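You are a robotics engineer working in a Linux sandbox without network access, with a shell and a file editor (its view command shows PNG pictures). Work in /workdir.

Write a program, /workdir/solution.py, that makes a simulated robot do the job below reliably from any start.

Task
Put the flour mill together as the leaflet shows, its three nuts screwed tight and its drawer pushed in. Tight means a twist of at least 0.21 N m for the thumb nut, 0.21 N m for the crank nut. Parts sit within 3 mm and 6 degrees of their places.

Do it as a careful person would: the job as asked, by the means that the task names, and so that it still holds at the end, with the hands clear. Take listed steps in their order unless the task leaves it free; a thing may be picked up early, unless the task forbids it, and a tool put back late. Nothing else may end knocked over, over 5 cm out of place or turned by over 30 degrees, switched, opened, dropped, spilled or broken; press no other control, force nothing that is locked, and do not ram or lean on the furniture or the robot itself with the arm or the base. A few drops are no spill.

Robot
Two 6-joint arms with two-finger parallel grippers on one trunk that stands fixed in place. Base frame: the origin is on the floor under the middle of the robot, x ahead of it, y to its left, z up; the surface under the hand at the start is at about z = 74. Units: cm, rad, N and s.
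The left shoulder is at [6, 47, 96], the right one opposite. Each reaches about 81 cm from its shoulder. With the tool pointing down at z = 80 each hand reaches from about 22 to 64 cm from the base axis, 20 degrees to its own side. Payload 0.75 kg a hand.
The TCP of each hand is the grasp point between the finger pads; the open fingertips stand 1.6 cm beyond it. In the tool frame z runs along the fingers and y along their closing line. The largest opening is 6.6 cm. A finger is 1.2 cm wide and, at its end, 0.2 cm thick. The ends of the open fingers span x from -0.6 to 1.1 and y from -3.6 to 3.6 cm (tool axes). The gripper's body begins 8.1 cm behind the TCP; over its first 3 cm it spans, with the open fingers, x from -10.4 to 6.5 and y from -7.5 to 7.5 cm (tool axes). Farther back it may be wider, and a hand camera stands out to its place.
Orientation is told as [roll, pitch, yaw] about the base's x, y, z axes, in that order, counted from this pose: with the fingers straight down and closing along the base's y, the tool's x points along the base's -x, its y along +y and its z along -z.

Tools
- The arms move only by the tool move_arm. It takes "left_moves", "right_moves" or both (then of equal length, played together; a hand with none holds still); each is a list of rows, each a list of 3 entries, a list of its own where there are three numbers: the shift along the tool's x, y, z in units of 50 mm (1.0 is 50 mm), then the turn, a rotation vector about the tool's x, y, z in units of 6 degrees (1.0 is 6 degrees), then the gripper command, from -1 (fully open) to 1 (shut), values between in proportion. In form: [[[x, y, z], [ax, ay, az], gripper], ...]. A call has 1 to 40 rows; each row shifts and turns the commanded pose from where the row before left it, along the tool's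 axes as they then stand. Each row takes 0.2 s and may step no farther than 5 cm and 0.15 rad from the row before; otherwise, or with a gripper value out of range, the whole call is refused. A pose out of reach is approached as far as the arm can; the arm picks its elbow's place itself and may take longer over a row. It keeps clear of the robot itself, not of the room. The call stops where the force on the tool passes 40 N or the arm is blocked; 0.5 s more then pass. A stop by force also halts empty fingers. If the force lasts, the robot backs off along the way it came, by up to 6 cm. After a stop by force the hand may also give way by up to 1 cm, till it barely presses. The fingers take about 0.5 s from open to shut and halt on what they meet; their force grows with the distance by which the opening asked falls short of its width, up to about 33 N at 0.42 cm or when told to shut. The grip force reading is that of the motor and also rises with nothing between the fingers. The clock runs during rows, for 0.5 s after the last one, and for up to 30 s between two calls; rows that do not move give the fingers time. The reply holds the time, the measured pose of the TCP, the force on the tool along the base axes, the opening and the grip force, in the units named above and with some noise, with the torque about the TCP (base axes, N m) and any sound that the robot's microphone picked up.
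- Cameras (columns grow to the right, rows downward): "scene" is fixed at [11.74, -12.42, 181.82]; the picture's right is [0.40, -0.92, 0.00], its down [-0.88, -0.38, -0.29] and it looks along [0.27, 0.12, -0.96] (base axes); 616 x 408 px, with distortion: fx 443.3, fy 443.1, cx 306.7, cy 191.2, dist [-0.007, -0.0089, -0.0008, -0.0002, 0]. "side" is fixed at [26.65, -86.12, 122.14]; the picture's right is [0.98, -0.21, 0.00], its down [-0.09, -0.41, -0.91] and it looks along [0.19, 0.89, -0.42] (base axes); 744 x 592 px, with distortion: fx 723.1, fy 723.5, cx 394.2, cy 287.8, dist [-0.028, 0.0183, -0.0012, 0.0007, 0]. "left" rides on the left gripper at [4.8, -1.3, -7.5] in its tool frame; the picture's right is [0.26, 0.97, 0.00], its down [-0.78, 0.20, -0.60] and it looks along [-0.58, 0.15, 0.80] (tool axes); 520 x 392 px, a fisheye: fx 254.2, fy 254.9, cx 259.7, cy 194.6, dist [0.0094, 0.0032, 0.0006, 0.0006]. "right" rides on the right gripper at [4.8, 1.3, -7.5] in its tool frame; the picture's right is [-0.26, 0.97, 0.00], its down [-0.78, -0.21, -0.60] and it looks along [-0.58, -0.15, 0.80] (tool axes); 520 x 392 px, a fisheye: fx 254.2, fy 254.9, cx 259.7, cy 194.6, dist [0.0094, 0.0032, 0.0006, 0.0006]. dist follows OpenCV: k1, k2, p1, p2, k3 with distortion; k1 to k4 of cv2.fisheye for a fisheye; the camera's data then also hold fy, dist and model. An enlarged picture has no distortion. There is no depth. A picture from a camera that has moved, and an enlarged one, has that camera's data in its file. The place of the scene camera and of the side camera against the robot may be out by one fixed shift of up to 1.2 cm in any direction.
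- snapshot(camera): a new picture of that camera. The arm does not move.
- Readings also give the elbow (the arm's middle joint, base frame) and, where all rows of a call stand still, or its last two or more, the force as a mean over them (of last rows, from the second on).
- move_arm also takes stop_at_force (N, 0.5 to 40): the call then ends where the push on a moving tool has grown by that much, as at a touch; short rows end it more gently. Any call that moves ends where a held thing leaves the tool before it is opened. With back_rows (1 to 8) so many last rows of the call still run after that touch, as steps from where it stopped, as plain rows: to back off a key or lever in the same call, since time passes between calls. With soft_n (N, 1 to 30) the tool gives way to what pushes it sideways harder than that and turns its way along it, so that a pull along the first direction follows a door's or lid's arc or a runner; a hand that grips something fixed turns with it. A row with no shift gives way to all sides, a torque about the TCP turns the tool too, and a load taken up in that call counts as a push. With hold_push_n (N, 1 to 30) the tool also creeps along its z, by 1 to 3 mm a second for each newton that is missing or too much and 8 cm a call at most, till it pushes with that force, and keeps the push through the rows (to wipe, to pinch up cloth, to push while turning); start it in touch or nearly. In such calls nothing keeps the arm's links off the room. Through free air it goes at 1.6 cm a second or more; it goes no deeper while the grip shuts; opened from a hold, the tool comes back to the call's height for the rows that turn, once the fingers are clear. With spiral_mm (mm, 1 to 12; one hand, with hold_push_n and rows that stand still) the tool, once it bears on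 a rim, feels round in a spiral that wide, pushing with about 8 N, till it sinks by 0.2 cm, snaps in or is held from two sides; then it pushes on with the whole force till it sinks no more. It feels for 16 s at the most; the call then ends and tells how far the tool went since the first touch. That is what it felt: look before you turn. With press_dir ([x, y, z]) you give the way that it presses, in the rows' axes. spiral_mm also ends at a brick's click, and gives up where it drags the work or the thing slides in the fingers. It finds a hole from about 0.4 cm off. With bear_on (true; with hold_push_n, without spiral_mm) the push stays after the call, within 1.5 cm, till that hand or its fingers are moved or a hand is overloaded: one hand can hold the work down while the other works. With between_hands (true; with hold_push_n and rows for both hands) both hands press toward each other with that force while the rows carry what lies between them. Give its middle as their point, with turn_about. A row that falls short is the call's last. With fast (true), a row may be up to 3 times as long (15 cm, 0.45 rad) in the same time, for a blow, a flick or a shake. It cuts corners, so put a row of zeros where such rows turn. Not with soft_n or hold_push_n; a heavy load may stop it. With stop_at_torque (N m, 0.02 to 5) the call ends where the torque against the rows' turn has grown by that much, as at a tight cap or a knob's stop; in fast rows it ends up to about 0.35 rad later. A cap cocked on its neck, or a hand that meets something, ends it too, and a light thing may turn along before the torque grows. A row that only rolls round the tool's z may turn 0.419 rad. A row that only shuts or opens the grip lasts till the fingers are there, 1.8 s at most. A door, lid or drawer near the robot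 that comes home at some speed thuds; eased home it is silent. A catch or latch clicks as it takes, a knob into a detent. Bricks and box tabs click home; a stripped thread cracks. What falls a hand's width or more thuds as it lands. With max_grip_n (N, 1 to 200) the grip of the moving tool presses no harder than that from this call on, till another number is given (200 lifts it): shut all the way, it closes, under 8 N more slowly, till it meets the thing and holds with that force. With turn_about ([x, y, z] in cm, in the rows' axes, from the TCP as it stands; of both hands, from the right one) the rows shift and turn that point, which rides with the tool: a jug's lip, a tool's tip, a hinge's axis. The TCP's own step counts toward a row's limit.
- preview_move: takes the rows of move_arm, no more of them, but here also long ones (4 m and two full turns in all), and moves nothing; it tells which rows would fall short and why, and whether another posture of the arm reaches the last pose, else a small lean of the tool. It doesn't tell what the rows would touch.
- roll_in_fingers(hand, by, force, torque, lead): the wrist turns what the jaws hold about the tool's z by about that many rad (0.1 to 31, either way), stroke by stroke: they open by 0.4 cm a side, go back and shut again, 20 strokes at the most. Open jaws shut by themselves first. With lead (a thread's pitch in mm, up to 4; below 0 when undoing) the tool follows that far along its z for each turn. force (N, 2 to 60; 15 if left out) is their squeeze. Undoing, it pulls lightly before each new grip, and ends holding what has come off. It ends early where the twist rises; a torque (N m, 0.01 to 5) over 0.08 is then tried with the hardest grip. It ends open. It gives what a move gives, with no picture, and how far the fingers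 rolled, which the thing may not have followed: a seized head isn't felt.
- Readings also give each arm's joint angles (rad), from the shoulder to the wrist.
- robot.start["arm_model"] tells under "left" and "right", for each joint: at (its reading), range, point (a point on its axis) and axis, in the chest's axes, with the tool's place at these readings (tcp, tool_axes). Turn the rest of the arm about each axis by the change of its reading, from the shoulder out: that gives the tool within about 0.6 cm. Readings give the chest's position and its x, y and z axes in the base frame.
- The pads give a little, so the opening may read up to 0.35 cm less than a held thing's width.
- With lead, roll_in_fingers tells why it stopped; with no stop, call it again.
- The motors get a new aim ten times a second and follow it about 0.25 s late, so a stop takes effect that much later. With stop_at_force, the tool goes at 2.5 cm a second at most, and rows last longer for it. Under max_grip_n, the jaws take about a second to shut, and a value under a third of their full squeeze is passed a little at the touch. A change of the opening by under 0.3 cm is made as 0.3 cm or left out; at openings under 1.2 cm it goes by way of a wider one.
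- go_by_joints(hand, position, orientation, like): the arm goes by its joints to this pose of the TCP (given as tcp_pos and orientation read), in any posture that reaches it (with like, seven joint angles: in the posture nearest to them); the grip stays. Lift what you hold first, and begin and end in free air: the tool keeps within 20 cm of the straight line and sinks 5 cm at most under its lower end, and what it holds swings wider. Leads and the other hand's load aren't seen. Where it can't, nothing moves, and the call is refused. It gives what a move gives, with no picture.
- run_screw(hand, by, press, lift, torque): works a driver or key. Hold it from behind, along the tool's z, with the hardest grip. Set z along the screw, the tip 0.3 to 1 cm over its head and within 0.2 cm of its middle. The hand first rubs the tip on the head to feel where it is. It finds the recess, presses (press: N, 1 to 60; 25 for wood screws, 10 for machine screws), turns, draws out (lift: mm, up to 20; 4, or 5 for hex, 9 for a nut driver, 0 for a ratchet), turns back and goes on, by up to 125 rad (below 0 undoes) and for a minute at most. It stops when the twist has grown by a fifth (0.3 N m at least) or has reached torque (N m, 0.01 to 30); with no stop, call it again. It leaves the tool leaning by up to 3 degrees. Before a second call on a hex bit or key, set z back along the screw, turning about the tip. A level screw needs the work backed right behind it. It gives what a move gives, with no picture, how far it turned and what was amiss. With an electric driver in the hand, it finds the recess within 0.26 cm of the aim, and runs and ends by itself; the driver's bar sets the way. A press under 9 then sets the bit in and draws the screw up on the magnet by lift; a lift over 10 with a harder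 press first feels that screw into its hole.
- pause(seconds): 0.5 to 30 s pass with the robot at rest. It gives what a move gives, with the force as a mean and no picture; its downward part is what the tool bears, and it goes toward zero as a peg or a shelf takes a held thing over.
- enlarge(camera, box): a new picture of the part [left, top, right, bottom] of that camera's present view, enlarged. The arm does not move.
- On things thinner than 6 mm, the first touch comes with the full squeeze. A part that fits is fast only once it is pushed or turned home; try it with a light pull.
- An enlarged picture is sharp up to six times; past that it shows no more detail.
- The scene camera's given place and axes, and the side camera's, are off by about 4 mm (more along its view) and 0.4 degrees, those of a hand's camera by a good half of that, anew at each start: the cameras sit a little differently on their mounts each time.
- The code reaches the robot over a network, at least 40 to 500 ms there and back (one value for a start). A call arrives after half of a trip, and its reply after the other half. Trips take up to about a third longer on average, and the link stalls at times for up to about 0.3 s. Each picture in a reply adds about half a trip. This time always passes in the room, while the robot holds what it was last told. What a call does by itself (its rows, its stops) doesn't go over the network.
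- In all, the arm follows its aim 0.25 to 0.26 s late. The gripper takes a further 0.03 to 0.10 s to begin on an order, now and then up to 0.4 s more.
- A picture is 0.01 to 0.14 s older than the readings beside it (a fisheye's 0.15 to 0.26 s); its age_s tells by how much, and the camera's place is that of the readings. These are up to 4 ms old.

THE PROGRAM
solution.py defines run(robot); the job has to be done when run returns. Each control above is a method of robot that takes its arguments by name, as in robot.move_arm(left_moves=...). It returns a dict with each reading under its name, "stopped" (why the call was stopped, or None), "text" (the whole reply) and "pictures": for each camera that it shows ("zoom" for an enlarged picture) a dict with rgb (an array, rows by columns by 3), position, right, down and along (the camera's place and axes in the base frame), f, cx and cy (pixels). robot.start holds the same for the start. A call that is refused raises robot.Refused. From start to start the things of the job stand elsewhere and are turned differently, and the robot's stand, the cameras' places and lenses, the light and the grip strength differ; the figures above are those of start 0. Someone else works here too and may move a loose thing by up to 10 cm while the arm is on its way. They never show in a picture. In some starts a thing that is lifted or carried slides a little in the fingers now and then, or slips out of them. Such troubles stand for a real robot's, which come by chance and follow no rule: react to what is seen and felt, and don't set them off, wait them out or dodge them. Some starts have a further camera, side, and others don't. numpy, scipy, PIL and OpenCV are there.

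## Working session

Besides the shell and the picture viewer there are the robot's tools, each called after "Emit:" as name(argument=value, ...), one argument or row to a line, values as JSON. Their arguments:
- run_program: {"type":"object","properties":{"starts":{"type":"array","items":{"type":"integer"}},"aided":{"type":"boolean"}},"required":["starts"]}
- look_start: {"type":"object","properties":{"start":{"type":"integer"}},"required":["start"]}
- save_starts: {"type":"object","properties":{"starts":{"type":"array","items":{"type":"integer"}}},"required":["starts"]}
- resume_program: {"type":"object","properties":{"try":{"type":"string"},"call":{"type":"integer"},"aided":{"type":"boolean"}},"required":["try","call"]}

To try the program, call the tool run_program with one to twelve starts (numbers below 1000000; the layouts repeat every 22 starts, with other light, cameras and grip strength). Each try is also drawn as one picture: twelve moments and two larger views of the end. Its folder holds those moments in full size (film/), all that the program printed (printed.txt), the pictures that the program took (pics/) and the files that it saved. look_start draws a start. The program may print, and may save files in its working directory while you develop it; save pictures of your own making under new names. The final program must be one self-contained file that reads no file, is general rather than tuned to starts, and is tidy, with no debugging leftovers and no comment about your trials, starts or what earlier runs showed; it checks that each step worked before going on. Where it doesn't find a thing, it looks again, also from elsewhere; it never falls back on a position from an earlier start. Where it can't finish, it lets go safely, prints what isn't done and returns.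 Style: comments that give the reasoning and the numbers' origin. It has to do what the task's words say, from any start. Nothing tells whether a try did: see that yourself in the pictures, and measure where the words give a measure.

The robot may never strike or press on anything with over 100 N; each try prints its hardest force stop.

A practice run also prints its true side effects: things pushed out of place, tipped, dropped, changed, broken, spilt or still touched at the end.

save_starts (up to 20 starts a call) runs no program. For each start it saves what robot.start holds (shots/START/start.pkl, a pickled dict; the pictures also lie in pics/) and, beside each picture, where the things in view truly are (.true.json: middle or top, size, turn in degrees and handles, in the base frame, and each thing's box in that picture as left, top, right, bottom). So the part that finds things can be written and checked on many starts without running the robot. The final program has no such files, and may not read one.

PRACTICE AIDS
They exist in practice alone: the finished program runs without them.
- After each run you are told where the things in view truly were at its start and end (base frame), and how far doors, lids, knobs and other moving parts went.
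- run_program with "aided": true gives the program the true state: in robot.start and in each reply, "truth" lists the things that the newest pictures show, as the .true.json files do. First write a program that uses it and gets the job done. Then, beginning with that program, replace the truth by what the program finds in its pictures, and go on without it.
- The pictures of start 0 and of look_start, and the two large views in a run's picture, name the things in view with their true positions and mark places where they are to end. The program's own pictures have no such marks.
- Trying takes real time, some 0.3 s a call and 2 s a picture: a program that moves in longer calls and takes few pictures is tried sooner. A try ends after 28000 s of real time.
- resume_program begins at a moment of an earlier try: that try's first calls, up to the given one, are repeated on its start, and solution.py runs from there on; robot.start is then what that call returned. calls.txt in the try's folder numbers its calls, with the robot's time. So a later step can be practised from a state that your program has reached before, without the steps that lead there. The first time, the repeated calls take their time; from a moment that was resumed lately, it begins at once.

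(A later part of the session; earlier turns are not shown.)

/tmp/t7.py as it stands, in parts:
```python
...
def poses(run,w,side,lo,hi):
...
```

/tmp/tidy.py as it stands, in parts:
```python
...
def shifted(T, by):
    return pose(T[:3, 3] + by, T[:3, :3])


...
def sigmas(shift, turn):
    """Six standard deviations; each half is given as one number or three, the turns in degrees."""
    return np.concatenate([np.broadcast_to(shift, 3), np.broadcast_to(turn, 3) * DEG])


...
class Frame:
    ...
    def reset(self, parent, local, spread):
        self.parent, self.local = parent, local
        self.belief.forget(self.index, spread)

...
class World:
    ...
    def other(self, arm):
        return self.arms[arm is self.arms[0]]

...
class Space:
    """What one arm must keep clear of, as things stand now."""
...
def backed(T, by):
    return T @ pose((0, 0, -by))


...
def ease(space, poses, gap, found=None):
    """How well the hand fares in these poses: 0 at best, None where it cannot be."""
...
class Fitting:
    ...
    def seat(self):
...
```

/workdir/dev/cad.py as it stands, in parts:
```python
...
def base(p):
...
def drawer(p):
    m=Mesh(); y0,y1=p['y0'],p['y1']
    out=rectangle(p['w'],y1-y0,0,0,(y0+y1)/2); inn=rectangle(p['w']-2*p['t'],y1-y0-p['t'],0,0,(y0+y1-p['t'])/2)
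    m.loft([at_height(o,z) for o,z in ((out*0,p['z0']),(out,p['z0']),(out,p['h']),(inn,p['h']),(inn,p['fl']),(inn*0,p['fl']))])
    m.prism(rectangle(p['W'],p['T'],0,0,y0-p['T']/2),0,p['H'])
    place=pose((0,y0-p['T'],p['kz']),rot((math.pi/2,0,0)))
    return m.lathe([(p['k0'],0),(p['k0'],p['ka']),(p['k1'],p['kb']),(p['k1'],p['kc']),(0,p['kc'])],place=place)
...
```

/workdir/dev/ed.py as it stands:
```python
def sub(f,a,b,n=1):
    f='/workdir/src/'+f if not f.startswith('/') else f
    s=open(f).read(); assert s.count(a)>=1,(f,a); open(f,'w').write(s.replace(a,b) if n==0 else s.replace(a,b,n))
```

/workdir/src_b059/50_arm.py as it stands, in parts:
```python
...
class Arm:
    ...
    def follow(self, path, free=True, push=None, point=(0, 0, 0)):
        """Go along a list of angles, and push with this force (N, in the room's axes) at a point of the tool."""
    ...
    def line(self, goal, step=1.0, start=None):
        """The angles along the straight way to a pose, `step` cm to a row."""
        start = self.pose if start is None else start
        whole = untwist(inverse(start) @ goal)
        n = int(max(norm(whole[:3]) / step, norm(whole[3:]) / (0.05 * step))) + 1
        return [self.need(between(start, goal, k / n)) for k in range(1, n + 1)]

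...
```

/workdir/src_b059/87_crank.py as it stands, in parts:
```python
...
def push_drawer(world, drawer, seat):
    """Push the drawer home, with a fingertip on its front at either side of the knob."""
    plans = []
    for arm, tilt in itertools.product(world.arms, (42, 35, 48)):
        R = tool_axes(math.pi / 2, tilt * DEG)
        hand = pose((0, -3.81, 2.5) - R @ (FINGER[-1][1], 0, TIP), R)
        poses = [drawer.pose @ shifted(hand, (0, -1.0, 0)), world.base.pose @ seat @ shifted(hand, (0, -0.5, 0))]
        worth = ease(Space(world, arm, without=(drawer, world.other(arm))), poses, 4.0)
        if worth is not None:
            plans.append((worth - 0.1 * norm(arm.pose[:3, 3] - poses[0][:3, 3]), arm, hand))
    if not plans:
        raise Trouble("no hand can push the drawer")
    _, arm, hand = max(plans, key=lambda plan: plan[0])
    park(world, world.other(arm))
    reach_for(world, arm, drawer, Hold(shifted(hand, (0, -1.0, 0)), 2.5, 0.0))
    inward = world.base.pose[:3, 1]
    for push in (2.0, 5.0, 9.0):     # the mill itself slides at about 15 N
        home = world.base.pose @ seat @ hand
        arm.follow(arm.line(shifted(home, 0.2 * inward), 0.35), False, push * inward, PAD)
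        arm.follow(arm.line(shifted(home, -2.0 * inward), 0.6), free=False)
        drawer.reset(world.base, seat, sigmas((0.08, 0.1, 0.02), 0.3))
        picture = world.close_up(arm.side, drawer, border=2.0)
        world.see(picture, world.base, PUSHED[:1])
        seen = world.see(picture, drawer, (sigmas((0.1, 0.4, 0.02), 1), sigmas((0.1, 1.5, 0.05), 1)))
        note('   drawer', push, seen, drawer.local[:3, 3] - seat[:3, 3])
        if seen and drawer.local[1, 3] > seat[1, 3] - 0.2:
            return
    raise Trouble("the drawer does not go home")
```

```bash
cd /workdir; grep -n "drawer\|!!" runs/059_start144/log.txt | grep -v "^   fit" | tail -50; grep -h "   drawer " runs/059_start*/log.txt | head -80; ls runs/059_start144/state | tail -4
```

```text
1072:   fit 1515 drawer    ri f 452 sup 0.29 odd 2.7 n  383 d [ 0.7  0.9 -0.4  0.1  0.3  0.2] 0.05s
1073:   drawer 2.0 False [0. 0. 0.]
1075:   fit 1519 drawer    ri f 448 sup 0.29 odd 2.6 n  378 d [ 0.6  0.7 -0.4  0.   0.4  0.2] 0.05s
1076:   drawer 5.0 False [0. 0. 0.]
1078:   fit 1523 drawer    ri f 451 sup 0.31 odd 3.2 n  360 d [ 1.2  1.5 -0.4  0.2  0.3  0.2] 0.05s
1079:   drawer 9.0 False [0. 0. 0.]
1080:!! the drawer does not go home call 1523 clock 2260.0
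1081:drawer: the drawer does not go home; trying again
1085:   fit 1529 drawer    ri f 711 sup 0.55 odd 1.7 n  330 d [ 1.   0.5 -0.   0.1  0.2  0.2] 0.09s
1087:   fit 1532 drawer    ri f 678 sup 0.41 odd 4.0 n  376 d [ 0.1 -0.1  0.2 -0.2 -0.1  0.1] 0.05s
1089:   fit 1539 drawer    ri f 451 sup 0.32 odd 2.8 n  381 d [ 0.9  1.1 -0.4  0.2  0.3  0.2] 0.04s
1090:   drawer 2.0 False [0. 0. 0.]
1092:   fit 1543 drawer    ri f 453 sup 0.30 odd 2.8 n  383 d [ 0.8  1.  -0.4  0.1  0.3  0.3] 0.04s
1093:   drawer 5.0 False [0. 0. 0.]
1096:   fit 1547 drawer    ri f 454 sup 0.30 odd 2.6 n  377 d [ 0.6  0.9 -0.4  0.1  0.3  0.3] 0.04s
1097:   drawer 9.0 False [0. 0. 0.]
1098:!! the drawer does not go home call 1547 clock 2287.4
1099:drawer: the drawer does not go home; trying again
1103:   fit 1552 drawer    ri f 710 sup 0.55 odd 1.4 n  333 d [ 0.8 -0.2  0.1 -0.   0.1 -0.2] 0.08s
1106:   fit 1555 drawer    ri f 679 sup 0.38 odd 6.5 n  380 d [ 0.6 -1.4  0.6 -0.2  0.   0.3] 0.05s
1108:   fit 1562 drawer    ri f 459 sup 0.29 odd 2.7 n  383 d [ 1.   0.9 -0.4  0.1  0.3  0.3] 0.04s
1109:   drawer 2.0 False [0. 0. 0.]
1111:   fit 1566 drawer    ri f 462 sup 0.31 odd 2.7 n  379 d [ 0.9  1.1 -0.4  0.1  0.3  0.2] 0.04s
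1112:   drawer 5.0 False [0. 0. 0.]
1114:   fit 1570 drawer    ri f 462 sup 0.29 odd 2.7 n  386 d [ 0.9  0.9 -0.4  0.1  0.3  0.2] 0.04s
1115:   drawer 9.0 False [0. 0. 0.]
1116:!! the drawer does not go home call 1570 clock 2313.8
1117:drawer: the drawer does not go home; trying again
1121:   fit 1576 drawer    ri f 713 sup 0.57 odd 1.4 n  330 d [ 0.9 -0.2  0.1 -0.1  0.2 -0.1] 0.08s
1124:   fit 1579 drawer    ri f 680 sup 0.36 odd 6.5 n  380 d [ 0.5 -1.5  0.6 -0.2  0.   0.4] 0.04s
1125:   fit 1579 drawer    ri f 680 sup 0.43 odd 2.6 n  385 d [ 0.4 -1.8 -2.1 -2.3  0.2  0.5] 0.07s
1127:   fit 1585 drawer    ri f 456 sup 0.27 odd 1.9 n  381 d [ 1.1  0.  -0.2  0.2  0.1  0.1] 0.04s
1128:   drawer 2.0 False [0. 0. 0.]
1131:   fit 1589 drawer    ri f 455 sup 0.28 odd 2.6 n  381 d [ 0.4  0.8 -0.4  0.1  0.4  0.2] 0.04s
1132:   drawer 5.0 False [0. 0. 0.]
1134:   fit 1593 drawer    ri f 455 sup 0.31 odd 2.8 n  371 d [ 0.8  1.3 -0.4  0.1  0.2  0.2] 0.04s
1135:   drawer 9.0 False [0. 0. 0.]
1136:!! the drawer does not go home call 1593 clock 2339.6
1137:drawer: the drawer does not go home; trying again
1141:   fit 1598 drawer    ri f 716 sup 0.57 odd 1.3 n  329 d [ 0.9  0.1  0.   0.   0.2 -0.1] 0.07s
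1143:   fit 1601 drawer    ri f 678 sup 0.38 odd 5.9 n  381 d [ 0.3 -1.4  0.5 -0.2 -0.1  0. ] 0.04s
1144:   fit 1601 drawer    ri f 678 sup 0.42 odd 2.6 n  384 d [ 0.3 -1.7 -2.2 -2.4  0.2  0.1] 0.07s
1146:   fit 1607 drawer    ri f 456 sup 0.29 odd 2.5 n  375 d [ 0.7  0.8 -0.4  0.1  0.3  0.2] 0.04s
1147:   drawer 2.0 False [0. 0. 0.]
1149:   fit 1611 drawer    ri f 453 sup 0.29 odd 2.6 n  378 d [ 0.6  1.  -0.4  0.1  0.3  0.2] 0.04s
1150:   drawer 5.0 False [0. 0. 0.]
1153:   fit 1615 drawer    ri f 452 sup 0.30 odd 2.6 n  376 d [ 0.7  1.  -0.4  0.1  0.3  0.2] 0.04s
1154:   drawer 9.0 False [0. 0. 0.]
1155:!! the drawer does not go home call 1615 clock 2364.7
1156:Stopped: the drawer does not go home. Not done: drawer.
   drawer 2.0 True [ 0.04  0.05 -0.04]
   drawer 2.0 True [0.   0.12 0.01]
   drawer 2.0 True [ 0.05 -0.   -0.03]
   drawer 2.0 True [-0.    0.01 -0.09]
   drawer 2.0 True [-0.03 -0.26  0.01]
   drawer 5.0 True [-0.03 -0.31  0.01]
   drawer 9.0 True [0.1  0.25 0.01]
   drawer 2.0 False [0. 0. 0.]
   drawer 5.0 False [0. 0. 0.]
   drawer 9.0 False [0. 0. 0.]
   drawer 2.0 False [0. 0. 0.]
   drawer 5.0 False [0. 0. 0.]
   drawer 9.0 False [0. 0. 0.]
   drawer 2.0 False [0. 0. 0.]
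   drawer 5.0 False [0. 0. 0.]
   drawer 9.0 False [0. 0. 0.]
   drawer 2.0 False [0. 0. 0.]
   drawer 5.0 False [0. 0. 0.]
   drawer 9.0 False [0. 0. 0.]
   drawer 2.0 False [0. 0. 0.]
   drawer 5.0 False [0. 0. 0.]
   drawer 9.0 False [0. 0. 0.]
   drawer 2.0 False [0. 0. 0.]
   drawer 5.0 False [0. 0. 0.]
   drawer 9.0 False [0. 0. 0.]
   drawer 2.0 False [0. 0. 0.]
   drawer 5.0 False [0. 0. 0.]
   drawer 9.0 False [0. 0. 0.]
   drawer 2.0 False [0. 0. 0.]
   drawer 5.0 False [0. 0. 0.]
   drawer 9.0 False [0. 0. 0.]
   drawer 2.0 False [0. 0. 0.]
   drawer 5.0 False [0. 0. 0.]
   drawer 9.0 False [0. 0. 0.]
   drawer 2.0 True [-0.05 -0.22 -0.  ]
   drawer 5.0 False [0. 0. 0.]
   drawer 9.0 True [-0.04 -0.2  -0.  ]
   drawer 2.0 False [0. 0. 0.]
   drawer 5.0 False [0. 0. 0.]
   drawer 9.0 True [-0.04 -0.17 -0.01]
   drawer 2.0 True [ 0.01  0.04 -0.04]
   drawer 2.0 True [-0.01  0.01 -0.03]
   drawer 2.0 True [-0.1 -0.2 -0. ]
   drawer 2.0 True [-0.05  0.14  0.02]
   drawer 2.0 True [-0.19  0.09 -0.04]
0681_second_thumb_nut.pkl
0971_crank.pkl
1045_crank_nut.pkl
1385_drawer.pkl
```

```bash
cd /workdir; cat src/85_nuts.py; grep -n "stroke\|#####\|!!" runs/059_start144/log.txt | tail -50
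```

```text
# ---------------------------------------------------------------------------
# Nuts. The hand cannot stand upright over the mill, which is too far away for
# that; so it stays tilted and swings about the thread's axis, stroke by stroke.
# ---------------------------------------------------------------------------

SWING_STEP = 7.5 * DEG
PITCH = 0.1          # of an M6 thread
Swing = collections.namedtuple("Swing", "merit hold first last")


def best_swing(world, arm, nut, without=(), also=()):
    """The best clockwise stroke, of 45 to 135 degrees, on a nut that sits on its thread; or None."""
    space, n = Space(world, arm, (nut, *without), also), round(2 * math.pi / SWING_STEP)
    axis = world.base.pose @ flat(*nut.local[:3, 3])
    swings = []
    for hold in KINDS[nut.kind].holds:
        eases = [ease(space, [raised(spun(axis, k * SWING_STEP) @ hold.hand, by) for by in (0, -0.3)], hold.opening)
                 for k in range(n)]
        for first, length in itertools.product(range(n), range(6, 19)):
            run = [eases[(first - k) % n] for k in range(length + 1)]
            if None not in run:
                swings.append(Swing(2 * math.log(length) + 0.5 * (min(run) + np.mean(run)) - hold.toll,
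                                    hold, first * SWING_STEP, (first - length) * SWING_STEP))
    return max(swings, key=lambda swing: swing.merit, default=None)


class Spanner:
    """A hand at work on a nut whose seat is a pose in the base's axes."""

    def __init__(self, world, arm, nut, seat, swing):
        self.world, self.arm, self.nut, self.seat, self.hold = world, arm, nut, seat, swing.hold
        # The twist is read about every 33 degrees, so that it is not always at the same spot of the nut's eight sides.
        self.marks = np.linspace(swing.first, swing.last, round((swing.first - swing.last) / (33 * DEG)) + 1)
        self.angle = swing.first
        self.most = 0.0       # the greatest twist felt

    @property
    def height(self):
        return self.nut.local[2, 3] - self.seat[2, 3]

    def hand_at(self, angle, by=0.0):
        return self.world.base.pose @ flat(*self.seat[:2, 3], self.nut.local[2, 3] + by, angle) @ self.hold.hand

    def swing(self, goal, by=0.0):
        """Returns the moment about the vertical (N m) at the end. Briskly, because a grip that slips creeps."""
        angles = np.linspace(self.angle, goal, int(abs(goal - self.angle) / 0.13) + 2)[1:]
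        self.angle = goal
        self.arm.follow([self.arm.need(self.hand_at(angle, by)) for angle in angles], self.arm.opening > 0)
        return self.arm.reply[self.arm.side + "_moment"][2]

    def look(self):
        """The mill creeps over the table under the side loads of the strokes, and the spindle leans in its bushings.

        Where a picture shows the nut poorly, the next grip tells whether it is there.
        """
        world, nut = self.world, self.nut
        world.base.loosen(sigmas((0.04, 0.04, 0), (0, 0, 0.3)))
        nut.loosen(sigmas((0, 0, 0.04), 0))
        world.belief.forget(nut.index[5:], [10 * DEG])
        picture = world.close_up(self.arm.side, nut, border=2.0)
        world.see(picture, world.base, PUSHED)
        return world.see(picture, nut, (sigmas((0.01, 0.01, 0.3), 0.1), sigmas((0.12, 0.12, 0.1), (0.5, 0.5, 15))))

    def turn(self, mark):
        """With the nut gripped, go on to the mark; returns the moment there."""
        sunk = min(PITCH * (self.angle - mark) / (2 * math.pi), max(self.height, 0))
        self.nut.local = flat(*self.nut.local[:3, 3] - sunk * UP, mark)
        return self.swing(mark, -0.15)     # bearing down a little starts the thread

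    def stroke(self, idle, near):
        """Grip and turn once. Near the seat, add up the signs that the nut is tight; 1 is enough.

        A moment is read to about 0.1 N m, so it takes one of 0.45, or two of 0.33, or three of 0.29.
        The crank nut needs twice as many, for its twist rises slowly against the soft arm that holds the crank.
        A nut that stands fast may also work its way out of the fingers.
        """
        arm, nut = self.arm, self.nut
        weight = 2 if nut.kind == "crank nut" else 4
        close_in(arm, self.hand_at(self.angle), 0.15)
        shut_on(arm, nut, self.hold.width)
        for mark, bias in list(zip(self.marks[1:], idle))[0 if near else -1:]:
            try:
                moment = self.turn(mark) - bias
            except Trouble:
                if not near or arm.gap > 1.0:     # anything but the nut's slipping out
                    raise
                nut.tightness += 0.25
                return
            self.most = max(self.most, moment)
            nut.tightness += weight * max(0.0, moment - 0.2)
            note('   stroke', 'h %.2f gap %.2f twist %.2f tight %.2f' % (self.height, arm.gap, moment, nut.tightness))
            if nut.tightness >= 1:
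                return


def screw_down(world, arm, nut, seat, swing):
    """Run the nut down and tighten it, till the fingers feel well over the 0.21 N m that are asked for."""
    spanner = Spanner(world, arm, nut, seat, swing)
    marks = spanner.marks
    arm.grip(swing.hold.opening)
    travel(world, arm, backed(spanner.hand_at(marks[0]), 3.0))
    survey(world, arm)
    if not (spanner.look() or spanner.look()):
        nut.known = False
        raise Trouble(f"the {nut.kind} is not seen on its thread")
    arm.follow(arm.line(spanner.hand_at(marks[0]), 0.6))
    # The joints' own friction shows in the moment; a stroke with open fingers tells how much of it.
    idle = [spanner.swing(mark) for mark in marks[1:]]
    note('   swing', arm.side, marks / DEG, 'idle', np.array(idle))
    turned, start = 0.0, spanner.height
    for count in itertools.count():
        spanner.swing(marks[0])
        near = spanner.height < 0.15
        if near or count % 2 == 0:
            spanner.look()
        if turned > (start - max(spanner.height, 0)) / PITCH * 2 * math.pi + 6 * math.pi:
            raise Trouble(f"the {nut.kind} turns, but does not draw tight")
        turned += marks[0] - marks[-1]
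        spanner.stroke(idle, near)
        if nut.tightness >= 1:
            break
        arm.grip(swing.hold.opening)
    withdraw(arm, swing.hold.opening)
    spanner.look()
    if spanner.height > 0.25:
        nut.tightness = 0.0
        raise Trouble(f"the {nut.kind} binds above its seat")
    print(f"A {nut.kind} is tight: it stood a twist of {spanner.most:.2f} N m.")


def tighten_thumb_nut(world, nut, seat):
    swings = [(best_swing(world, arm, nut, (world.other(arm),)), arm) for arm in world.arms]
    swing, arm = max(swings, key=lambda pair: pair[0].merit if pair[0] else -np.inf)
    if not swing:
        raise Trouble("no hand can turn the thumb nut")
    park(world, world.other(arm))
    screw_down(world, arm, nut, seat, swing)
876:   stroke h 0.47 gap 2.74 twist 0.05 tight 0.00
877:   stroke h 0.45 gap 2.75 twist 0.01 tight 0.00
880:   stroke h 0.43 gap 2.72 twist 0.04 tight 0.00
881:   stroke h 0.41 gap 2.74 twist 0.01 tight 0.00
884:   stroke h 0.37 gap 2.72 twist 0.02 tight 0.00
885:   stroke h 0.35 gap 2.72 twist 0.03 tight 0.00
888:   stroke h 0.34 gap 2.72 twist 0.07 tight 0.00
889:   stroke h 0.32 gap 2.74 twist 0.02 tight 0.00
892:   stroke h 0.30 gap 2.72 twist 0.00 tight 0.00
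893:   stroke h 0.28 gap 2.72 twist 0.07 tight 0.00
896:   stroke h 0.25 gap 2.72 twist 0.04 tight 0.00
897:   stroke h 0.23 gap 2.72 twist 0.03 tight 0.00
900:   stroke h 0.20 gap 2.70 twist 0.02 tight 0.00
901:   stroke h 0.17 gap 2.74 twist 0.00 tight 0.00
904:   stroke h 0.16 gap 2.72 twist 0.03 tight 0.00
905:   stroke h 0.14 gap 2.74 twist 0.02 tight 0.00
908:   stroke h 0.14 gap 2.74 twist -0.03 tight 0.00
909:   stroke h 0.12 gap 2.74 twist 0.03 tight 0.00
912:   stroke h 0.13 gap 2.74 twist 0.00 tight 0.00
913:   stroke h 0.11 gap 2.74 twist 0.04 tight 0.00
917:   stroke h 0.08 gap 2.74 twist 0.00 tight 0.00
918:   stroke h 0.07 gap 2.74 twist 0.05 tight 0.00
922:   stroke h 0.04 gap 2.72 twist 0.02 tight 0.00
923:   stroke h 0.03 gap 2.72 twist 0.09 tight 0.00
928:   stroke h 0.02 gap 2.74 twist 0.07 tight 0.00
929:   stroke h 0.01 gap 2.74 twist 0.15 tight 0.00
932:   stroke h -0.01 gap 2.74 twist 0.01 tight 0.00
933:   stroke h -0.01 gap 2.72 twist 0.16 tight 0.00
936:   stroke h -0.01 gap 2.72 twist 0.22 tight 0.04
937:   stroke h -0.01 gap 2.70 twist 0.20 tight 0.04
940:   stroke h -0.00 gap 2.70 twist 0.16 tight 0.04
941:   stroke h -0.00 gap 2.70 twist 0.21 tight 0.06
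945:   stroke h -0.01 gap 2.72 twist 0.21 tight 0.08
946:   stroke h -0.01 gap 2.68 twist 0.18 tight 0.08
950:   stroke h -0.03 gap 2.72 twist 0.28 tight 0.24
951:   stroke h -0.03 gap 2.68 twist 0.27 tight 0.38
954:   stroke h -0.03 gap 2.72 twist 0.27 tight 0.52
955:   stroke h -0.03 gap 2.68 twist 0.25 tight 0.62
958:   stroke h -0.04 gap 2.72 twist 0.28 tight 0.78
959:   stroke h -0.04 gap 2.68 twist 0.24 tight 0.86
963:   stroke h -0.04 gap 2.72 twist 0.28 tight 1.02
971:##### drawer clock 2099.4 cpu 230
1025:!! the drawer does not go home call 1453 clock 2180.1
1044:!! the drawer does not go home call 1478 clock 2208.1
1063:!! the drawer does not go home call 1500 clock 2233.3
1080:!! the drawer does not go home call 1523 clock 2260.0
1098:!! the drawer does not go home call 1547 clock 2287.4
1116:!! the drawer does not go home call 1570 clock 2313.8
1136:!! the drawer does not go home call 1593 clock 2339.6
1155:!! the drawer does not go home call 1615 clock 2364.7
```

```bash
cd /workdir; ls runs/059_start144; cat runs/059_start144/printed.txt | tail -20; for s in runs/059_start*; do echo $s $(grep -h "is tight" $s/log.txt | awk '{print $(NF-2)}'); done; sed -n 860,876p runs/059_start144/log.txt | cut -c1-200; sed -n 960,975p runs/059_start144/log.txt | cut -c1-200
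```

```text
calls.txt
film
film.png
log.txt
ov
pics
printed.txt
solution.py
state
      route 2.0 True False 24 
calls 1616 clock 2371.6 cpu 255
runs/059_start136 0.30 0.56 0.53
runs/059_start137 0.48 0.53 0.43
runs/059_start139 0.42 0.48 0.53
runs/059_start142 0.45 0.35 0.38
runs/059_start143 0.48 0.65 0.62
runs/059_start144 0.40 0.41 0.28
runs/059_start146 0.45 0.53 0.44
runs/059_start148 0.64 0.59 0.60
runs/059_start149 0.41 0.48 0.75
runs/059_start152 0.45 0.50 0.41
runs/059_start153 0.63 0.45 0.42
runs/059_start156 0.38 0.44 0.57
   fit 1137 crank nut le f 714 sup 0.71 odd 4.1 n  135 d [-0.1 -0.8 -0.9  0.3 -0.3 23. ] 0.02s
   swing left [ 37.5   -3.75 -45.  ] idle [0.03 0.09]
   fit 1143 mill      le f 532 sup 0.73 odd 1.6 n  529 d [-1.   0.5  0.7  0.1  0.2 -0. ] 0.11s
   fit 1143 crank nut le f 532 sup 0.75 odd 1.1 n  132 d [-0.2 -0.1  0.1  0.1 -0.1  0.2] 0.02s
   stroke h 0.55 gap 2.72 twist -0.01 tight 0.00
   stroke h 0.53 gap 2.75 twist 0.03 tight 0.00
   fit 1153 mill      le f 528 sup 0.74 odd 1.7 n  519 d [-0.3  0.6  1.   0.1  0.1 -0.2] 0.10s
   fit 1153 crank nut le f 528 sup 0.68 odd 2.1 n  135 d [ 0.2  0.2  0.2 -0.   0.1 -4.9] 0.02s
   stroke h 0.53 gap 2.74 twist 0.07 tight 0.00
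   stroke h 0.51 gap 2.72 twist 0.05 tight 0.00
   fit 1163 mill      le f 522 sup 0.68 odd 2.0 n  518 d [-0.1  0.4  0.4 -0.1  0.1 -0.5] 0.10s
   fit 1163 crank nut le f 522 sup 0.70 odd 2.7 n  142 d [-0.2 -0.2  0.   0.3 -0.1 11.3] 0.02s
   stroke h 0.49 gap 2.74 twist 0.05 tight 0.00
   stroke h 0.47 gap 2.75 twist 0.01 tight 0.00
   fit 1173 mill      le f 526 sup 0.66 odd 1.9 n  512 d [ 0.1  0.4  0.4 -0.2  0.1 -0.4] 0.11s
   fit 1173 crank nut le f 526 sup 0.69 odd 2.1 n  131 d [ -0.1  -0.1   0.2   0.1  -0.  -16.9] 0.02s
   stroke h 0.47 gap 2.74 twist 0.05 tight 0.00
   fit 1373 mill      le f 549 sup 0.55 odd 1.0 n  499 d [-0.1  0.2  0.6  0.   0.   0.1] 0.11s
   fit 1373 crank nut le f 549 sup 0.65 odd 2.8 n  137 d [-0.2  0.  -0.1  0.3 -0.3  7.4] 0.02s
   fit 1373 crank nut le f 549 sup 0.69 odd 2.2 n  137 d [-0.   0.  -0.1  0.6 -1.   8. ] 0.03s
   stroke h -0.04 gap 2.72 twist 0.28 tight 1.02
   fit 1379 mill      le f 669 sup 0.59 odd 2.4 n  524 d [-0.7  1.8 -0.4  0.4 -0.  -0. ] 0.11s
   fit 1379 crank nut le f 669 sup 0.59 odd 3.4 n  132 d [ 0.2 -0.4  0.9 -0.2 -0.1 12.2] 0.02s
   fit 1379 crank nut le f 669 sup 0.64 odd 2.3 n  130 d [ 0.8 -0.2  0.7 -0.4 -1.  12. ] 0.03s
A crank nut is tight: it stood a twist of 0.28 N m.
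      route 2.0 True False 21 
   fit 1385 mill      ri f 622 sup 0.57 odd 2.2 n  418 d [ 1.6  0.2 -0.1  0.  -0.  -0.2] 0.14s
   fit 1385 crank     ri f 622 sup 0.57 odd 1.4 n  430 d [ 0.5 -0.5  0.3 -0.1 -0.1 -1.3] 0.07s
##### drawer clock 2099.4 cpu 230
== saved 1385 drawer clock 2099.4
  take drawer right (90,30 toll 0.1) -2.38 0 0
      route 2.0 True False 15 
   fit 1389 drawer    ri f 254 sup 0.58 odd 1.6 n  648 d [-1.1  0.8 -0.5 -0.  -0.  -0. ] 0.04s
```

```bash
cd /workdir; for s in runs/059_start*; do echo "== $s"; awk '/##### crank nut/{f=1} /##### drawer/{f=0} f && /stroke/{printf "%s(%s) ", $7,$5} END{print ""}' $s/log.txt | tr ' ' '\n' | tail -22 | tr '\n' ' '; echo; done
```

```text
== runs/059_start136
0.06(2.70) -0.02(2.70) 0.02(2.70) 0.03(2.70) 0.02(2.70) 0.07(2.69) 0.04(2.69) 0.04(2.69) 0.07(2.74) 0.05(2.74) 0.05(2.74) 0.09(2.69) 0.09(2.69) 0.12(2.69) 0.15(2.69) 0.17(2.69) 0.17(2.69) 0.28(2.67) 0.36(2.69) 0.27(2.67) 0.53(2.74)  
== runs/059_start137
0.03(2.72) -0.02(2.74) 0.04(2.72) 0.05(2.72) 0.04(2.68) 0.03(2.74) 0.06(2.72) 0.01(2.74) 0.05(2.72) 0.06(2.72) 0.08(2.74) 0.01(2.72) 0.05(2.72) 0.03(2.72) 0.04(2.72) 0.00(2.72) 0.11(2.72) 0.14(2.72) 0.44(2.72) 0.36(2.68) 0.43(2.74)  
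== runs/059_start139
0.03(2.70) 0.01(2.74) 0.04(2.74) 0.03(2.74) 0.09(2.74) 0.02(2.74) 0.06(2.74) 0.05(2.74) 0.07(2.74) 0.09(2.74) 0.06(2.74) 0.10(2.74) 0.09(2.74) 0.04(2.74) 0.11(2.74) 0.06(2.74) 0.15(2.74) 0.15(2.74) 0.26(2.74) 0.53(2.70) 0.39(2.70)  
== runs/059_start142
0.03(2.75) 0.01(2.73) 0.03(2.73) 0.04(2.73) 0.02(2.73) 0.03(2.73) 0.10(2.73) 0.01(2.73) 0.06(2.73) 0.05(2.66) 0.08(2.66) 0.01(2.66) 0.10(2.75) 0.07(2.75) 0.04(2.75) 0.17(2.75) 0.19(2.75) 0.12(2.75) 0.38(2.73) 0.38(2.75) 0.35(2.73)  
== runs/059_start143
0.03(2.72) 0.06(2.72) 0.05(2.72) 0.06(2.73) 0.07(2.72) 0.07(2.72) 0.09(2.72) 0.07(2.72) 0.05(2.72) 0.00(2.72) 0.09(2.72) 0.08(2.72) 0.10(2.70) 0.14(2.72) 0.09(2.72) 0.20(2.72) 0.28(2.72) 0.58(2.72) 0.55(2.65) 0.62(2.73) 0.57(2.72)  
== runs/059_start144
0.00(2.74) 0.05(2.74) 0.02(2.72) 0.09(2.72) 0.07(2.74) 0.15(2.74) 0.01(2.74) 0.16(2.72) 0.22(2.72) 0.20(2.70) 0.16(2.70) 0.21(2.70) 0.21(2.72) 0.18(2.68) 0.28(2.72) 0.27(2.68) 0.27(2.72) 0.25(2.68) 0.28(2.72) 0.24(2.68) 0.28(2.72)  
== runs/059_start146
0.09(2.74) 0.03(2.74) 0.06(2.74) 0.03(2.74) 0.05(2.74) 0.03(2.74) 0.02(2.74) 0.03(2.74) 0.08(2.74) 0.05(2.74) 0.07(2.74) 0.10(2.74) 0.03(2.74) 0.00(2.74) 0.03(2.74) 0.05(2.72) 0.11(2.72) 0.19(2.72) 0.42(2.72) 0.41(2.74) 0.44(2.69)  
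== runs/059_start148
0.06(2.74) 0.07(2.74) 0.06(2.70) 0.05(2.74) 0.08(2.74) 0.08(2.74) 0.05(2.74) 0.10(2.74) 0.09(2.74) 0.07(2.70) 0.11(2.74) 0.06(2.70) 0.06(2.74) 0.11(2.70) 0.15(2.74) 0.16(2.70) 0.47(2.74) 0.48(2.66) 0.54(2.74) 0.60(2.74)  
== runs/059_start149
0.09(2.70) 0.05(2.70) 0.04(2.70) 0.04(2.70) 0.04(2.70) 0.04(2.70) 0.07(2.70) 0.08(2.70) 0.06(2.70) 0.05(2.70) 0.03(2.70) 0.05(2.73) 0.11(2.73) 0.08(2.70) 0.08(2.70) 0.15(2.70) 0.13(2.73) 0.11(2.73) 0.23(2.73) 0.44(2.70) 0.75(2.70)  
== runs/059_start152
0.07(2.70) 0.07(2.70) 0.08(2.69) 0.08(2.69) 0.04(2.72) 0.05(2.72) 0.06(2.72) 0.04(2.70) 0.04(2.70) 0.09(2.70) 0.04(2.74) 0.11(2.74) 0.06(2.69) 0.09(2.69) 0.11(2.72) 0.12(2.72) 0.19(2.72) 0.24(2.72) 0.37(2.69) 0.41(2.41) 0.35(2.70)  
== runs/059_start153
0.04(2.69) 0.03(2.69) 0.06(2.75) 0.05(2.72) 0.03(2.72) 0.05(2.69) 0.09(2.72) 0.03(2.69) 0.06(2.72) 0.02(2.72) 0.05(2.72) 0.01(2.72) 0.11(2.72) 0.12(2.72) 0.16(2.72) 0.18(2.72) 0.31(2.72) 0.28(2.69) 0.38(2.69) 0.25(2.66) 0.42(2.66)  
== runs/059_start156
0.02(2.72) 0.06(2.74) 0.06(2.72) 0.12(2.72) 0.05(2.72) 0.11(2.72) 0.08(2.74) 0.06(2.74) 0.09(2.74) 0.06(2.74) 0.06(2.74) 0.14(2.74) 0.11(2.74) 0.10(2.72) 0.06(2.72) 0.22(2.72) 0.31(2.72) 0.31(2.74) 0.25(2.75) 0.37(2.71) 0.57(2.69)  
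```

```bash
cd /workdir/dev; export OMP_NUM_THREADS=1; python3 - <<'EOF'
from ed import sub
sub('87_crank.py','''        poses = [drawer.pose @ shifted(hand, (0, -1.0, 0)), world.base.pose @ seat @ shifted(hand, (0, -0.5, 0))]
        worth = ease(Space(world, arm, without=(drawer, world.other(arm))), poses, 4.0)
''','''        poses = [drawer.pose @ shifted(hand, (0, -1.0, 0)), world.base.pose @ seat @ shifted(hand, (0, -0.5, 0))]
        worth = ease(Space(world, arm, without=(drawer, world.other(arm))), poses + [backed(poses[1], HOVER)], 4.0)
''')
sub('87_crank.py','''        arm.follow(arm.line(shifted(home, -2.0 * inward), 0.6), free=False)
        drawer.reset(world.base, seat, sigmas((0.08, 0.1, 0.02), 0.3))
''','''        arm.follow(arm.line(shifted(home, -1.0 * inward), 0.6), free=False)
        arm.follow(arm.line(backed(shifted(home, -1.0 * inward), HOVER)))     # from nearer, the fingers hide its edges
        drawer.reset(world.base, seat, sigmas((0.08, 0.1, 0.02), 0.3))
''')
sub('87_crank.py','''        if seen and drawer.local[1, 3] > seat[1, 3] - 0.2:
            return
''','''        if seen and drawer.local[1, 3] > seat[1, 3] - 0.2:
            return
        arm.follow(arm.line(drawer.pose @ shifted(hand, (0, -1.0, 0))))
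''')
EOF
cd /workdir; cat src/50_arm.py; python3 dev/ovm.py 059_start144 1143 1323 1353 1373 2>&1 | tail -2; ls runs/059_start144/ov | awk -F. '$1>1300 && $1<1390' | tr '\n' ' '
```

```text
# ---------------------------------------------------------------------------
# An arm. Its angles here are: waist (azimuth), upper arm (from the vertical),
# elbow's bend, forearm's roll, wrist's bend and the tool's roll.
# ---------------------------------------------------------------------------

# Links, the upper arm's crook and the joints' ranges are those of robot.start["arm_model"].
LINKS, CROOK = np.array([30.585, 30.0, 19.973]), 0.197
# Elbow and wrist keep a little bent: stretched out they could not take up the sag.
LEAST = np.array([-2.9, -1.5, 0.25, -2.9, 0.25, -2.95])
MOST = np.array([2.9, 1.38, 2.8, 2.9, 2.13, 2.95])
# A joint stops short of its aim by its sag and its friction (rad, and rad per N m of weight).
SAG = np.array([0, 2.03, 1.65, 8.0, 2.0, 0]) / 1000
STICK = np.array([2.5, 4.6, 3.5, 2.3, 3.0, 2.3]) / 1000
STICK_BY_LOAD = np.array([0, 1.0, 0.55, 0, 0, 0]) / 1000
STIFFNESS = np.array([43, 265, 227, 10.4, 37, 10.4])       # N m per rad, from how the tool yields
# The hidden error: joint offsets, flex under weight, link lengths, shoulder, tool, and a rest
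# that changes with the posture.
HIDDEN = np.concatenate([np.array([1.2, 0.8, 0.8, 2.5, 2.5, 3.0]) * DEG, [0.0005, 0.002, 0.005], [0.15, 0.15],
                         sigmas(0.4, 0.3), sigmas(0.04, 0.12), sigmas(0.07, 0.15)])


LATTICE = np.array(list(itertools.product(range(-3, 4), repeat=3)), float)


def turn_y(a):
    c, s = math.cos(a), math.sin(a)
    return np.array([[c, 0, s], [0, 1, 0], [-s, 0, c]])


def turn_z(a):
    c, s = math.cos(a), math.sin(a)
    return np.array([[c, -s, 0], [s, c, 0], [0, 0, 1]])


def chain(q, links=LINKS):
    """Seen from the shoulder: the tool's pose, and a point on each joint and its axis."""
    waist = turn_z(q[0])
    forearm = waist @ turn_y(q[1] + q[2])
    rolled = forearm @ turn_z(q[3])
    R = rolled @ turn_y(q[4]) @ turn_z(q[5])
    elbow = links[0] * (waist @ turn_y(q[1]))[:, 2]
    wrist = elbow + links[1] * forearm[:, 2]
    return (pose(wrist + links[2] * R[:, 2], R), np.array([0 * UP, 0 * UP, elbow, wrist, wrist, wrist]),
            np.array([UP, waist[:, 1], waist[:, 1], forearm[:, 2], rolled[:, 1], R[:, 2]]))


def unchain(T, links=LINKS):
    """The angles for a pose seen from the shoulder, and how far it lies out of reach."""
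    x, y, z = T[:3, 3] - links[2] * T[:3, 2]
    span = math.sqrt(x * x + y * y + z * z)
    bend = math.acos(min(1.0, max(-1.0, (span ** 2 - links[0] ** 2 - links[1] ** 2) / (2 * links[0] * links[1]))))
    upper = math.atan2(math.hypot(x, y), z) - math.atan2(links[1] * math.sin(bend), links[0] + links[1] * math.cos(bend))
    waist = math.atan2(y, x)
    R = (turn_z(waist) @ turn_y(upper + bend)).T @ T[:3, :3]
    q = [waist, upper, bend, math.atan2(R[1, 2], R[0, 2]), math.atan2(math.hypot(R[0, 2], R[1, 2]), R[2, 2]),
         math.atan2(R[2, 1], -R[2, 0])]
    return np.array(q), max(0.0, span - links[0] - links[1])


def joint_slopes(q, point=(0, 0, 0)):
    """How each joint moves a point of the tool and turns the tool, in the room's axes."""
    T, points, axes = chain(q)
    return np.concatenate([np.cross(axes, apply(T, point) - points).T, axes.T])


def weight_torques(q):
    """N m on each joint from upper arm, forearm and hand, taken as three point masses (kg)."""
    T, points, axes = chain(q)
    torques = np.zeros(6)
    for mass, place, n in ((0.93, 0.74 * points[2], 2), (1.14, 0.47 * points[2] + 0.53 * points[3], 4),
                           (0.96, apply(T, (-2, 0, -10)), 6)):
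        lever = place - points[:n]
        torques[:n] += 0.0981 * mass * (lever[:, 0] * axes[:n, 1] - lever[:, 1] * axes[:n, 0])
    return torques


def play(q):
    """The least and the most by which the commands can lead the joints without moving them."""
    torques = weight_torques(q)
    friction = STICK + STICK_BY_LOAD * np.abs(torques)
    return -SAG * torques - friction, -SAG * torques + friction


def overload(q, thing):
    """By how many N m a thing in the hand takes the shoulder beyond the 15.2 that it raises briskly; it stalls near 16.

    Only the cast housing weighs enough for that: 4.7 N, by how far it makes the arm sag.
    """
    heavy = thing is not None and thing.kind == "housing"
    return max(0.0, weight_torques(q)[1] + 0.047 * norm(chain(q)[0][:2, 3]) - 15.2) if heavy else 0.0


def link_mesh(q):
    """Upper arm and forearm as square beams, seen from the shoulder."""
    _, points, axes = chain(q)
    mesh = Mesh()
    for a, b in ((points[1], points[2]), (points[2], points[3])):
        across = np.array([axes[1], np.cross(unit(b - a), axes[1])])
        mesh.hull([end + 4 * np.array(corner) @ across for end in (a, b + 4 * unit(b - a))
                   for corner in itertools.product((-1, 1), repeat=2)])
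    return mesh


class Arm:
    """Knows where its tool truly is, and drives it there in spite of sag and friction."""

    def __init__(self, robot, belief, side):
        self.robot, self.belief, self.side = robot, belief, side
        self.sign = 1 if side == "left" else -1
        self.shoulder = np.array([6.0, 47.0 * self.sign, 96.0])
        self.hidden = np.zeros(len(HIDDEN))
        self.index = belief.add(self, HIDDEN)
        self.q = None
        self.take(robot.start)
        self.aim = self.q.copy()          # the angles that the motors aim at, as far as they can be told
        self.opening = WIDEST
        self.held = None
        self.moving = False
        self.oriented = False             # whether its camera has shown the bulk of its hidden error
        self.misses = 0                   # close looks in a row that did not find their thing
        self.palm = palm_mesh(-1.3 * self.sign)
        self.palm_cloud = self.palm.cloud(0.8)

    # --- what is known

    def take(self, reply):
        self.reply = reply
        self.gap = reply[self.side + "_finger_gap"]
        self.read(pose(reply[self.side + "_tcp_pos"], from_rpy(reply[self.side + "_orientation"])))

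    def read(self, told):
        q = unchain(shifted(told, -self.shoulder))[0]
        if self.q is not None:  # the farther the arm goes, the less of the unexplained error stays
            keep = math.exp(-norm(q - self.q) ** 1.5 / 0.5)
            rest, cov = self.index[-6:], self.belief.cov
            self.hidden[-6:] *= keep
            cov[rest] *= keep
            cov[:, rest] *= keep
            cov[rest, rest] += (1 - keep ** 2) * HIDDEN[-6:] ** 2
        self.q, self._pose = q, None

    def nudge(self, change):
        self.hidden += change
        self._pose = None

    def forget(self):
        self.nudge(-self.hidden)
        self.belief.forget(self.index, HIDDEN)
        self.oriented, self.misses = False, 0

    def loosen(self, spread):
        self.belief.cov[self.index[-6:], self.index[-6:]] += np.square(spread)

    def _errors(self, q):
        h = self.hidden
        bent = h[:6].copy()
        bent[[1, 2, 4]] += h[6:9] * (weight_torques(q)[[1, 2, 4]] - (9, 5, 0))
        return bent, LINKS + (h[9], h[10], 0), pose(self.shoulder) @ twist(h[11:17]), twist(h[17:23] + h[23:])

    def pose_at(self, q):
        bent, links, shoulder, tool = self._errors(q)
        return shoulder @ chain(q + bent, links)[0] @ tool

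    @property
    def pose(self):
        if self._pose is None:
            self._pose = self.pose_at(self.q)
        return self._pose

    def slopes(self):
        T, points, _ = chain(self.q + self.hidden[:6])
        back = T[:3, :3].T
        joints = np.kron(np.eye(2), back) @ joint_slopes(self.q + self.hidden[:6])
        links = np.pad(back @ unit([points[2], points[3] - points[2]]).T, ((0, 3), (0, 0)))
        J = np.zeros((6, len(self.belief.cov)))
        J[:, self.index] = np.hstack([joints, joints[:, [1, 2, 4]] * (weight_torques(self.q)[[1, 2, 4]] - (9, 5, 0)),
                                      links, adjoint(inverse(T)), np.eye(6), np.eye(6)])
        return J

    def angles_for(self, T, slack=0.0):
        """The readings at which the tool truly has this pose, or None if they are out of range."""
        q = unchain(shifted(T, -self.shoulder))[0]
        bent, links, shoulder, tool = self._errors(q)
        q, beyond = unchain(inverse(shoulder) @ T @ inverse(tool), links)
        q = q - self._errors(q - bent)[0]
        return None if beyond or (q < LEAST - slack).any() or (q > MOST + slack).any() else q

    def need(self, T):
        """The angles for a pose that the arm is to take; it may fall short of it by up to a centimetre."""
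        inward = unit(self.shoulder - apply(T, (0, 0, -LINKS[2])))
        for short in np.linspace(0, 1, 6):
            q = self.angles_for(shifted(T, short * inward), np.array([0.09, 0.09, 0.13, 0.09, 0.14, 0.09]))
            if q is not None:
                return q
        raise NoWay(f"a pose is out of the {self.side} arm's reach")

    # --- moving

    def row(self, shift=(0, 0, 0), turn=(0, 0, 0)):
        return [[float(v) / 5 for v in shift], [float(v) / (6 * DEG) for v in turn],
                float(np.clip(1 - 2 * self.opening / WIDEST, -1, 1))]

    def rows_to(self, aims):
        rows, here = [], chain(self.aim)[0]
        for aim in aims:
            goal = chain(aim)[0]
            whole = untwist(inverse(here) @ goal)
            for left in range(int(max(norm(whole[:3]) / 4.8, norm(whole[3:]) / 0.145)) + 1, 0, -1):
                step = between(here, goal, 1 / left)
                rows.append(self.row(*untwist(inverse(here) @ step).reshape(2, 3)))
                here = step
        self.aim = np.array(aims[-1])
        return rows

    def aims_for(self, path):
        """The commands that bring the joints along these angles; a joint that is to stay keeps its own."""
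        aims, aim, before = [], self.aim, self.q
        for q in path:
            least, most = play(q)
            aim, before = np.where(q > before, q + most, np.where(q < before, q + least, aim)), q
            aims.append(aim)
        return aims

    def send(self, rows, **options):
        self.moving = True
        for first in range(0, len(rows), 40):
            try:
                self.take(self.robot.move_arm(**{self.side + "_moves": rows[first:first + 40]}, **options))
                why = self.reply["stopped"]
            except self.robot.Refused as refusal:
                why = f"refused, {refusal}"
            if why:
                self.rest()
                raise Trouble(f"the {self.side} arm was stopped: {why}")

    def settle(self):
        """A picture is up to 0.26 s older than its readings, so the arm has to have stood for that long."""
        if self.moving:
            self.moving = False
            self.take(self.robot.pause(seconds=0.5))
            self.loosen(sigmas(0.02, 0.05))

    def learn(self, before, expected, share):
        """In free air, joints that end elsewhere than expected tell where their motors truly aim."""
        self.aim = self.aim + share * (expected != before) * (self.q - expected)
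        self.aim = np.clip(self.aim, *(self.q + edge for edge in play(self.q)))

    def follow(self, path, free=True, push=None, point=(0, 0, 0)):
        """Go along a list of angles, and push with this force (N, in the room's axes) at a point of the tool."""
        before, aims = self.q, self.aims_for(path)
        if push is not None:
            aims = [aim + push @ joint_slopes(q, point)[:3] / 100 / STIFFNESS for aim, q in zip(aims, path)]
        self.send(self.rows_to(aims))
        if free:
            self.learn(before, path[-1], 0.9)

    def relax(self):
        """Take the push off, so that the hand does not spring forward as it opens."""
        self.send(self.rows_to([np.clip(self.aim, *(self.q + edge for edge in play(self.q)))]))

    def rest(self):
        """Command the pose at which the arm stands, after a call that left its command unknown."""
        self.aim = self.q + np.mean(play(self.q), 0)
        T = shifted(chain(self.aim)[0], self.shoulder)
        a = self.aim * (-self.sign, 1, 1, -self.sign, 1, -self.sign)
        with contextlib.suppress(self.robot.Refused):     # then the next moves in free air tell the command
            self.take(self.robot.go_by_joints(hand=self.side, position=T[:3, 3].tolist(), orientation=to_rpy(T),
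                                              like=[a[0], a[1] - CROOK, 0.0, a[2] + CROOK, a[3], a[4], a[5]]))

    def line(self, goal, step=1.0, start=None):
        """The angles along the straight way to a pose, `step` cm to a row."""
        start = self.pose if start is None else start
        whole = untwist(inverse(start) @ goal)
        n = int(max(norm(whole[:3]) / step, norm(whole[3:]) / (0.05 * step))) + 1
        return [self.need(between(start, goal, k / n)) for k in range(1, n + 1)]

    def miss(self, goal, point):
        """How far a point of the tool, and the tool's axes, are from the goal; in the room's axes."""
        return np.concatenate([apply(goal, point) - apply(self.pose, point),
                               rot_vector(goal[:3, :3] @ self.pose[:3, :3].T)])

    def shift_rows(self, steps):
        """Rows that shift the command by these steps in the room, and do not turn it."""
        T = chain(self.aim)[0]
        self.aim = unchain(shifted(T, np.sum(steps, 0)))[0]
        return [self.row(step @ T[:3, :3]) for step in np.asarray(steps, float)]

    def inch(self, way, point, free=True, lax=UP):
        """Move a point of the tool a short way, to about 0.3 mm; along the direction `lax` it matters less.

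        The robot takes turns of the tool in steps of 0.01 rad, which throws the joints off by a
        millimetre or two. So this only shifts the command, by what the joints' friction calls for.
        """
        before, weights = self.q, np.eye(3) - 0.65 * np.outer(lax, lax)
        least, most = play(before)
        J = joint_slopes(before, point)[:3]
        by_shift = np.linalg.inv(joint_slopes(self.aim))[:, :3]
        best = np.array(way, float)
        for reach in (0.25, 0.12, 0.06, 0.03, 0.012):
            trials = best + reach * LATTICE
            aims = self.aim + trials @ by_shift.T
            ends = np.clip(before, aims - most, aims - least)
            cost = np.square(((ends - before) @ J.T - way) @ weights).sum(1) + 0.002 * np.square(trials - way).sum(1)
            best, expected = trials[cost.argmin()], ends[cost.argmin()]
        n = int(norm(best) / 0.4) + 1
        self.send(self.shift_rows([best / n] * n))
        if free:
            self.learn(before, expected, 0.6)

    def grip(self, opening, **options):
        self.opening = min(opening, WIDEST)
        self.send([self.row()] * 2, **options)
1309.jpg 1320.jpg 1327.jpg 1337.jpg 1345.jpg 1352.jpg 1359.jpg 1366.jpg 1373.jpg 1379.jpg 1385.jpg 1389.jpg 
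```

```bash
cd /workdir/dev; export OMP_NUM_THREADS=1; python3 - <<'EOF'
from ed import sub
sub('87_crank.py','''        arm.follow(arm.line(shifted(home, -1.0 * inward), 0.6), free=False)
        arm.follow(arm.line(backed(shifted(home, -1.0 * inward), HOVER)))     # from nearer, the fingers hide its edges
''','''        ready = shifted(home, min(0.0, (arm.pose - home)[:3, 3] @ inward) * inward - inward)     # 1 cm from its front
        arm.follow(arm.line(ready, 0.6), free=False)
        arm.follow(arm.line(backed(ready, HOVER)))     # from nearer, the fingers hide the drawer's edges
''')
sub('87_crank.py','''        arm.follow(arm.line(drawer.pose @ shifted(hand, (0, -1.0, 0))))
''','''        arm.follow(arm.line(ready))
''')
EOF
cd /workdir; tail -32 src/87_crank.py; python3 dev/ovm.py 059_start144 1143 1327 1352 1373; (time python3 dev/dry.py 0:drawer) 2>&1 | tail -15
```

```text
def push_drawer(world, drawer, seat):
    """Push the drawer home, with a fingertip on its front at either side of the knob."""
    plans = []
    for arm, tilt in itertools.product(world.arms, (42, 35, 48)):
        R = tool_axes(math.pi / 2, tilt * DEG)
        hand = pose((0, -3.81, 2.5) - R @ (FINGER[-1][1], 0, TIP), R)
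        poses = [drawer.pose @ shifted(hand, (0, -1.0, 0)), world.base.pose @ seat @ shifted(hand, (0, -0.5, 0))]
        worth = ease(Space(world, arm, without=(drawer, world.other(arm))), poses + [backed(poses[1], HOVER)], 4.0)
        if worth is not None:
            plans.append((worth - 0.1 * norm(arm.pose[:3, 3] - poses[0][:3, 3]), arm, hand))
    if not plans:
        raise Trouble("no hand can push the drawer")
    _, arm, hand = max(plans, key=lambda plan: plan[0])
    park(world, world.other(arm))
    reach_for(world, arm, drawer, Hold(shifted(hand, (0, -1.0, 0)), 2.5, 0.0))
    inward = world.base.pose[:3, 1]
    for push in (2.0, 5.0, 9.0):     # the mill itself slides at about 15 N
        home = world.base.pose @ seat @ hand
        arm.follow(arm.line(shifted(home, 0.2 * inward), 0.35), False, push * inward, PAD)
        ready = shifted(home, min(0.0, (arm.pose - home)[:3, 3] @ inward) * inward - inward)     # 1 cm from its front
        arm.follow(arm.line(ready, 0.6), free=False)
        arm.follow(arm.line(backed(ready, HOVER)))     # from nearer, the fingers hide the drawer's edges
        drawer.reset(world.base, seat, sigmas((0.08, 0.1, 0.02), 0.3))
        picture = world.close_up(arm.side, drawer, border=2.0)
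        world.see(picture, world.base, PUSHED[:1])
        seen = world.see(picture, drawer, (sigmas((0.1, 0.4, 0.02), 1), sigmas((0.1, 1.5, 0.05), 1)))
        note('   drawer', push, seen, drawer.local[:3, 3] - seat[:3, 3])
        if seen and drawer.local[1, 3] > seat[1, 3] - 0.2:
            return
        arm.follow(arm.line(ready))
    raise Trouble("the drawer does not go home")
  File "/workdir/dev/dry.py", line 68, in dry
    try: lib.run(r)
         ~~~~~~~^^^
  File "/workdir/src/90_job.py", line 261, in run
    note('#####', to_do[0].name, world)
    ~~~~^^^^^^^^^^^^^^^^^^^^^^^^^^^^^^^
  File "/workdir/dev/dry.py", line 53, in note
    pickle.dump(a[2],open('/tmp/dry/%d_%s.pkl'%(W['seed'],a[1].replace(' ','_')),'wb')); a=(a[1],)
    ~~~~~~~~~~~^^^^^^^^^^^^^^^^^^^^^^^^^^^^^^^^^^^^^^^^^^^^^^^^^^^^^^^^^^^^^^^^^^^^^^^^
_pickle.PicklingError: Can't pickle <class 'lib.World'>: it's not the same object as lib.World
clock 709

real	0m0.760s
user	0m0.521s
sys	0m0.080s
```

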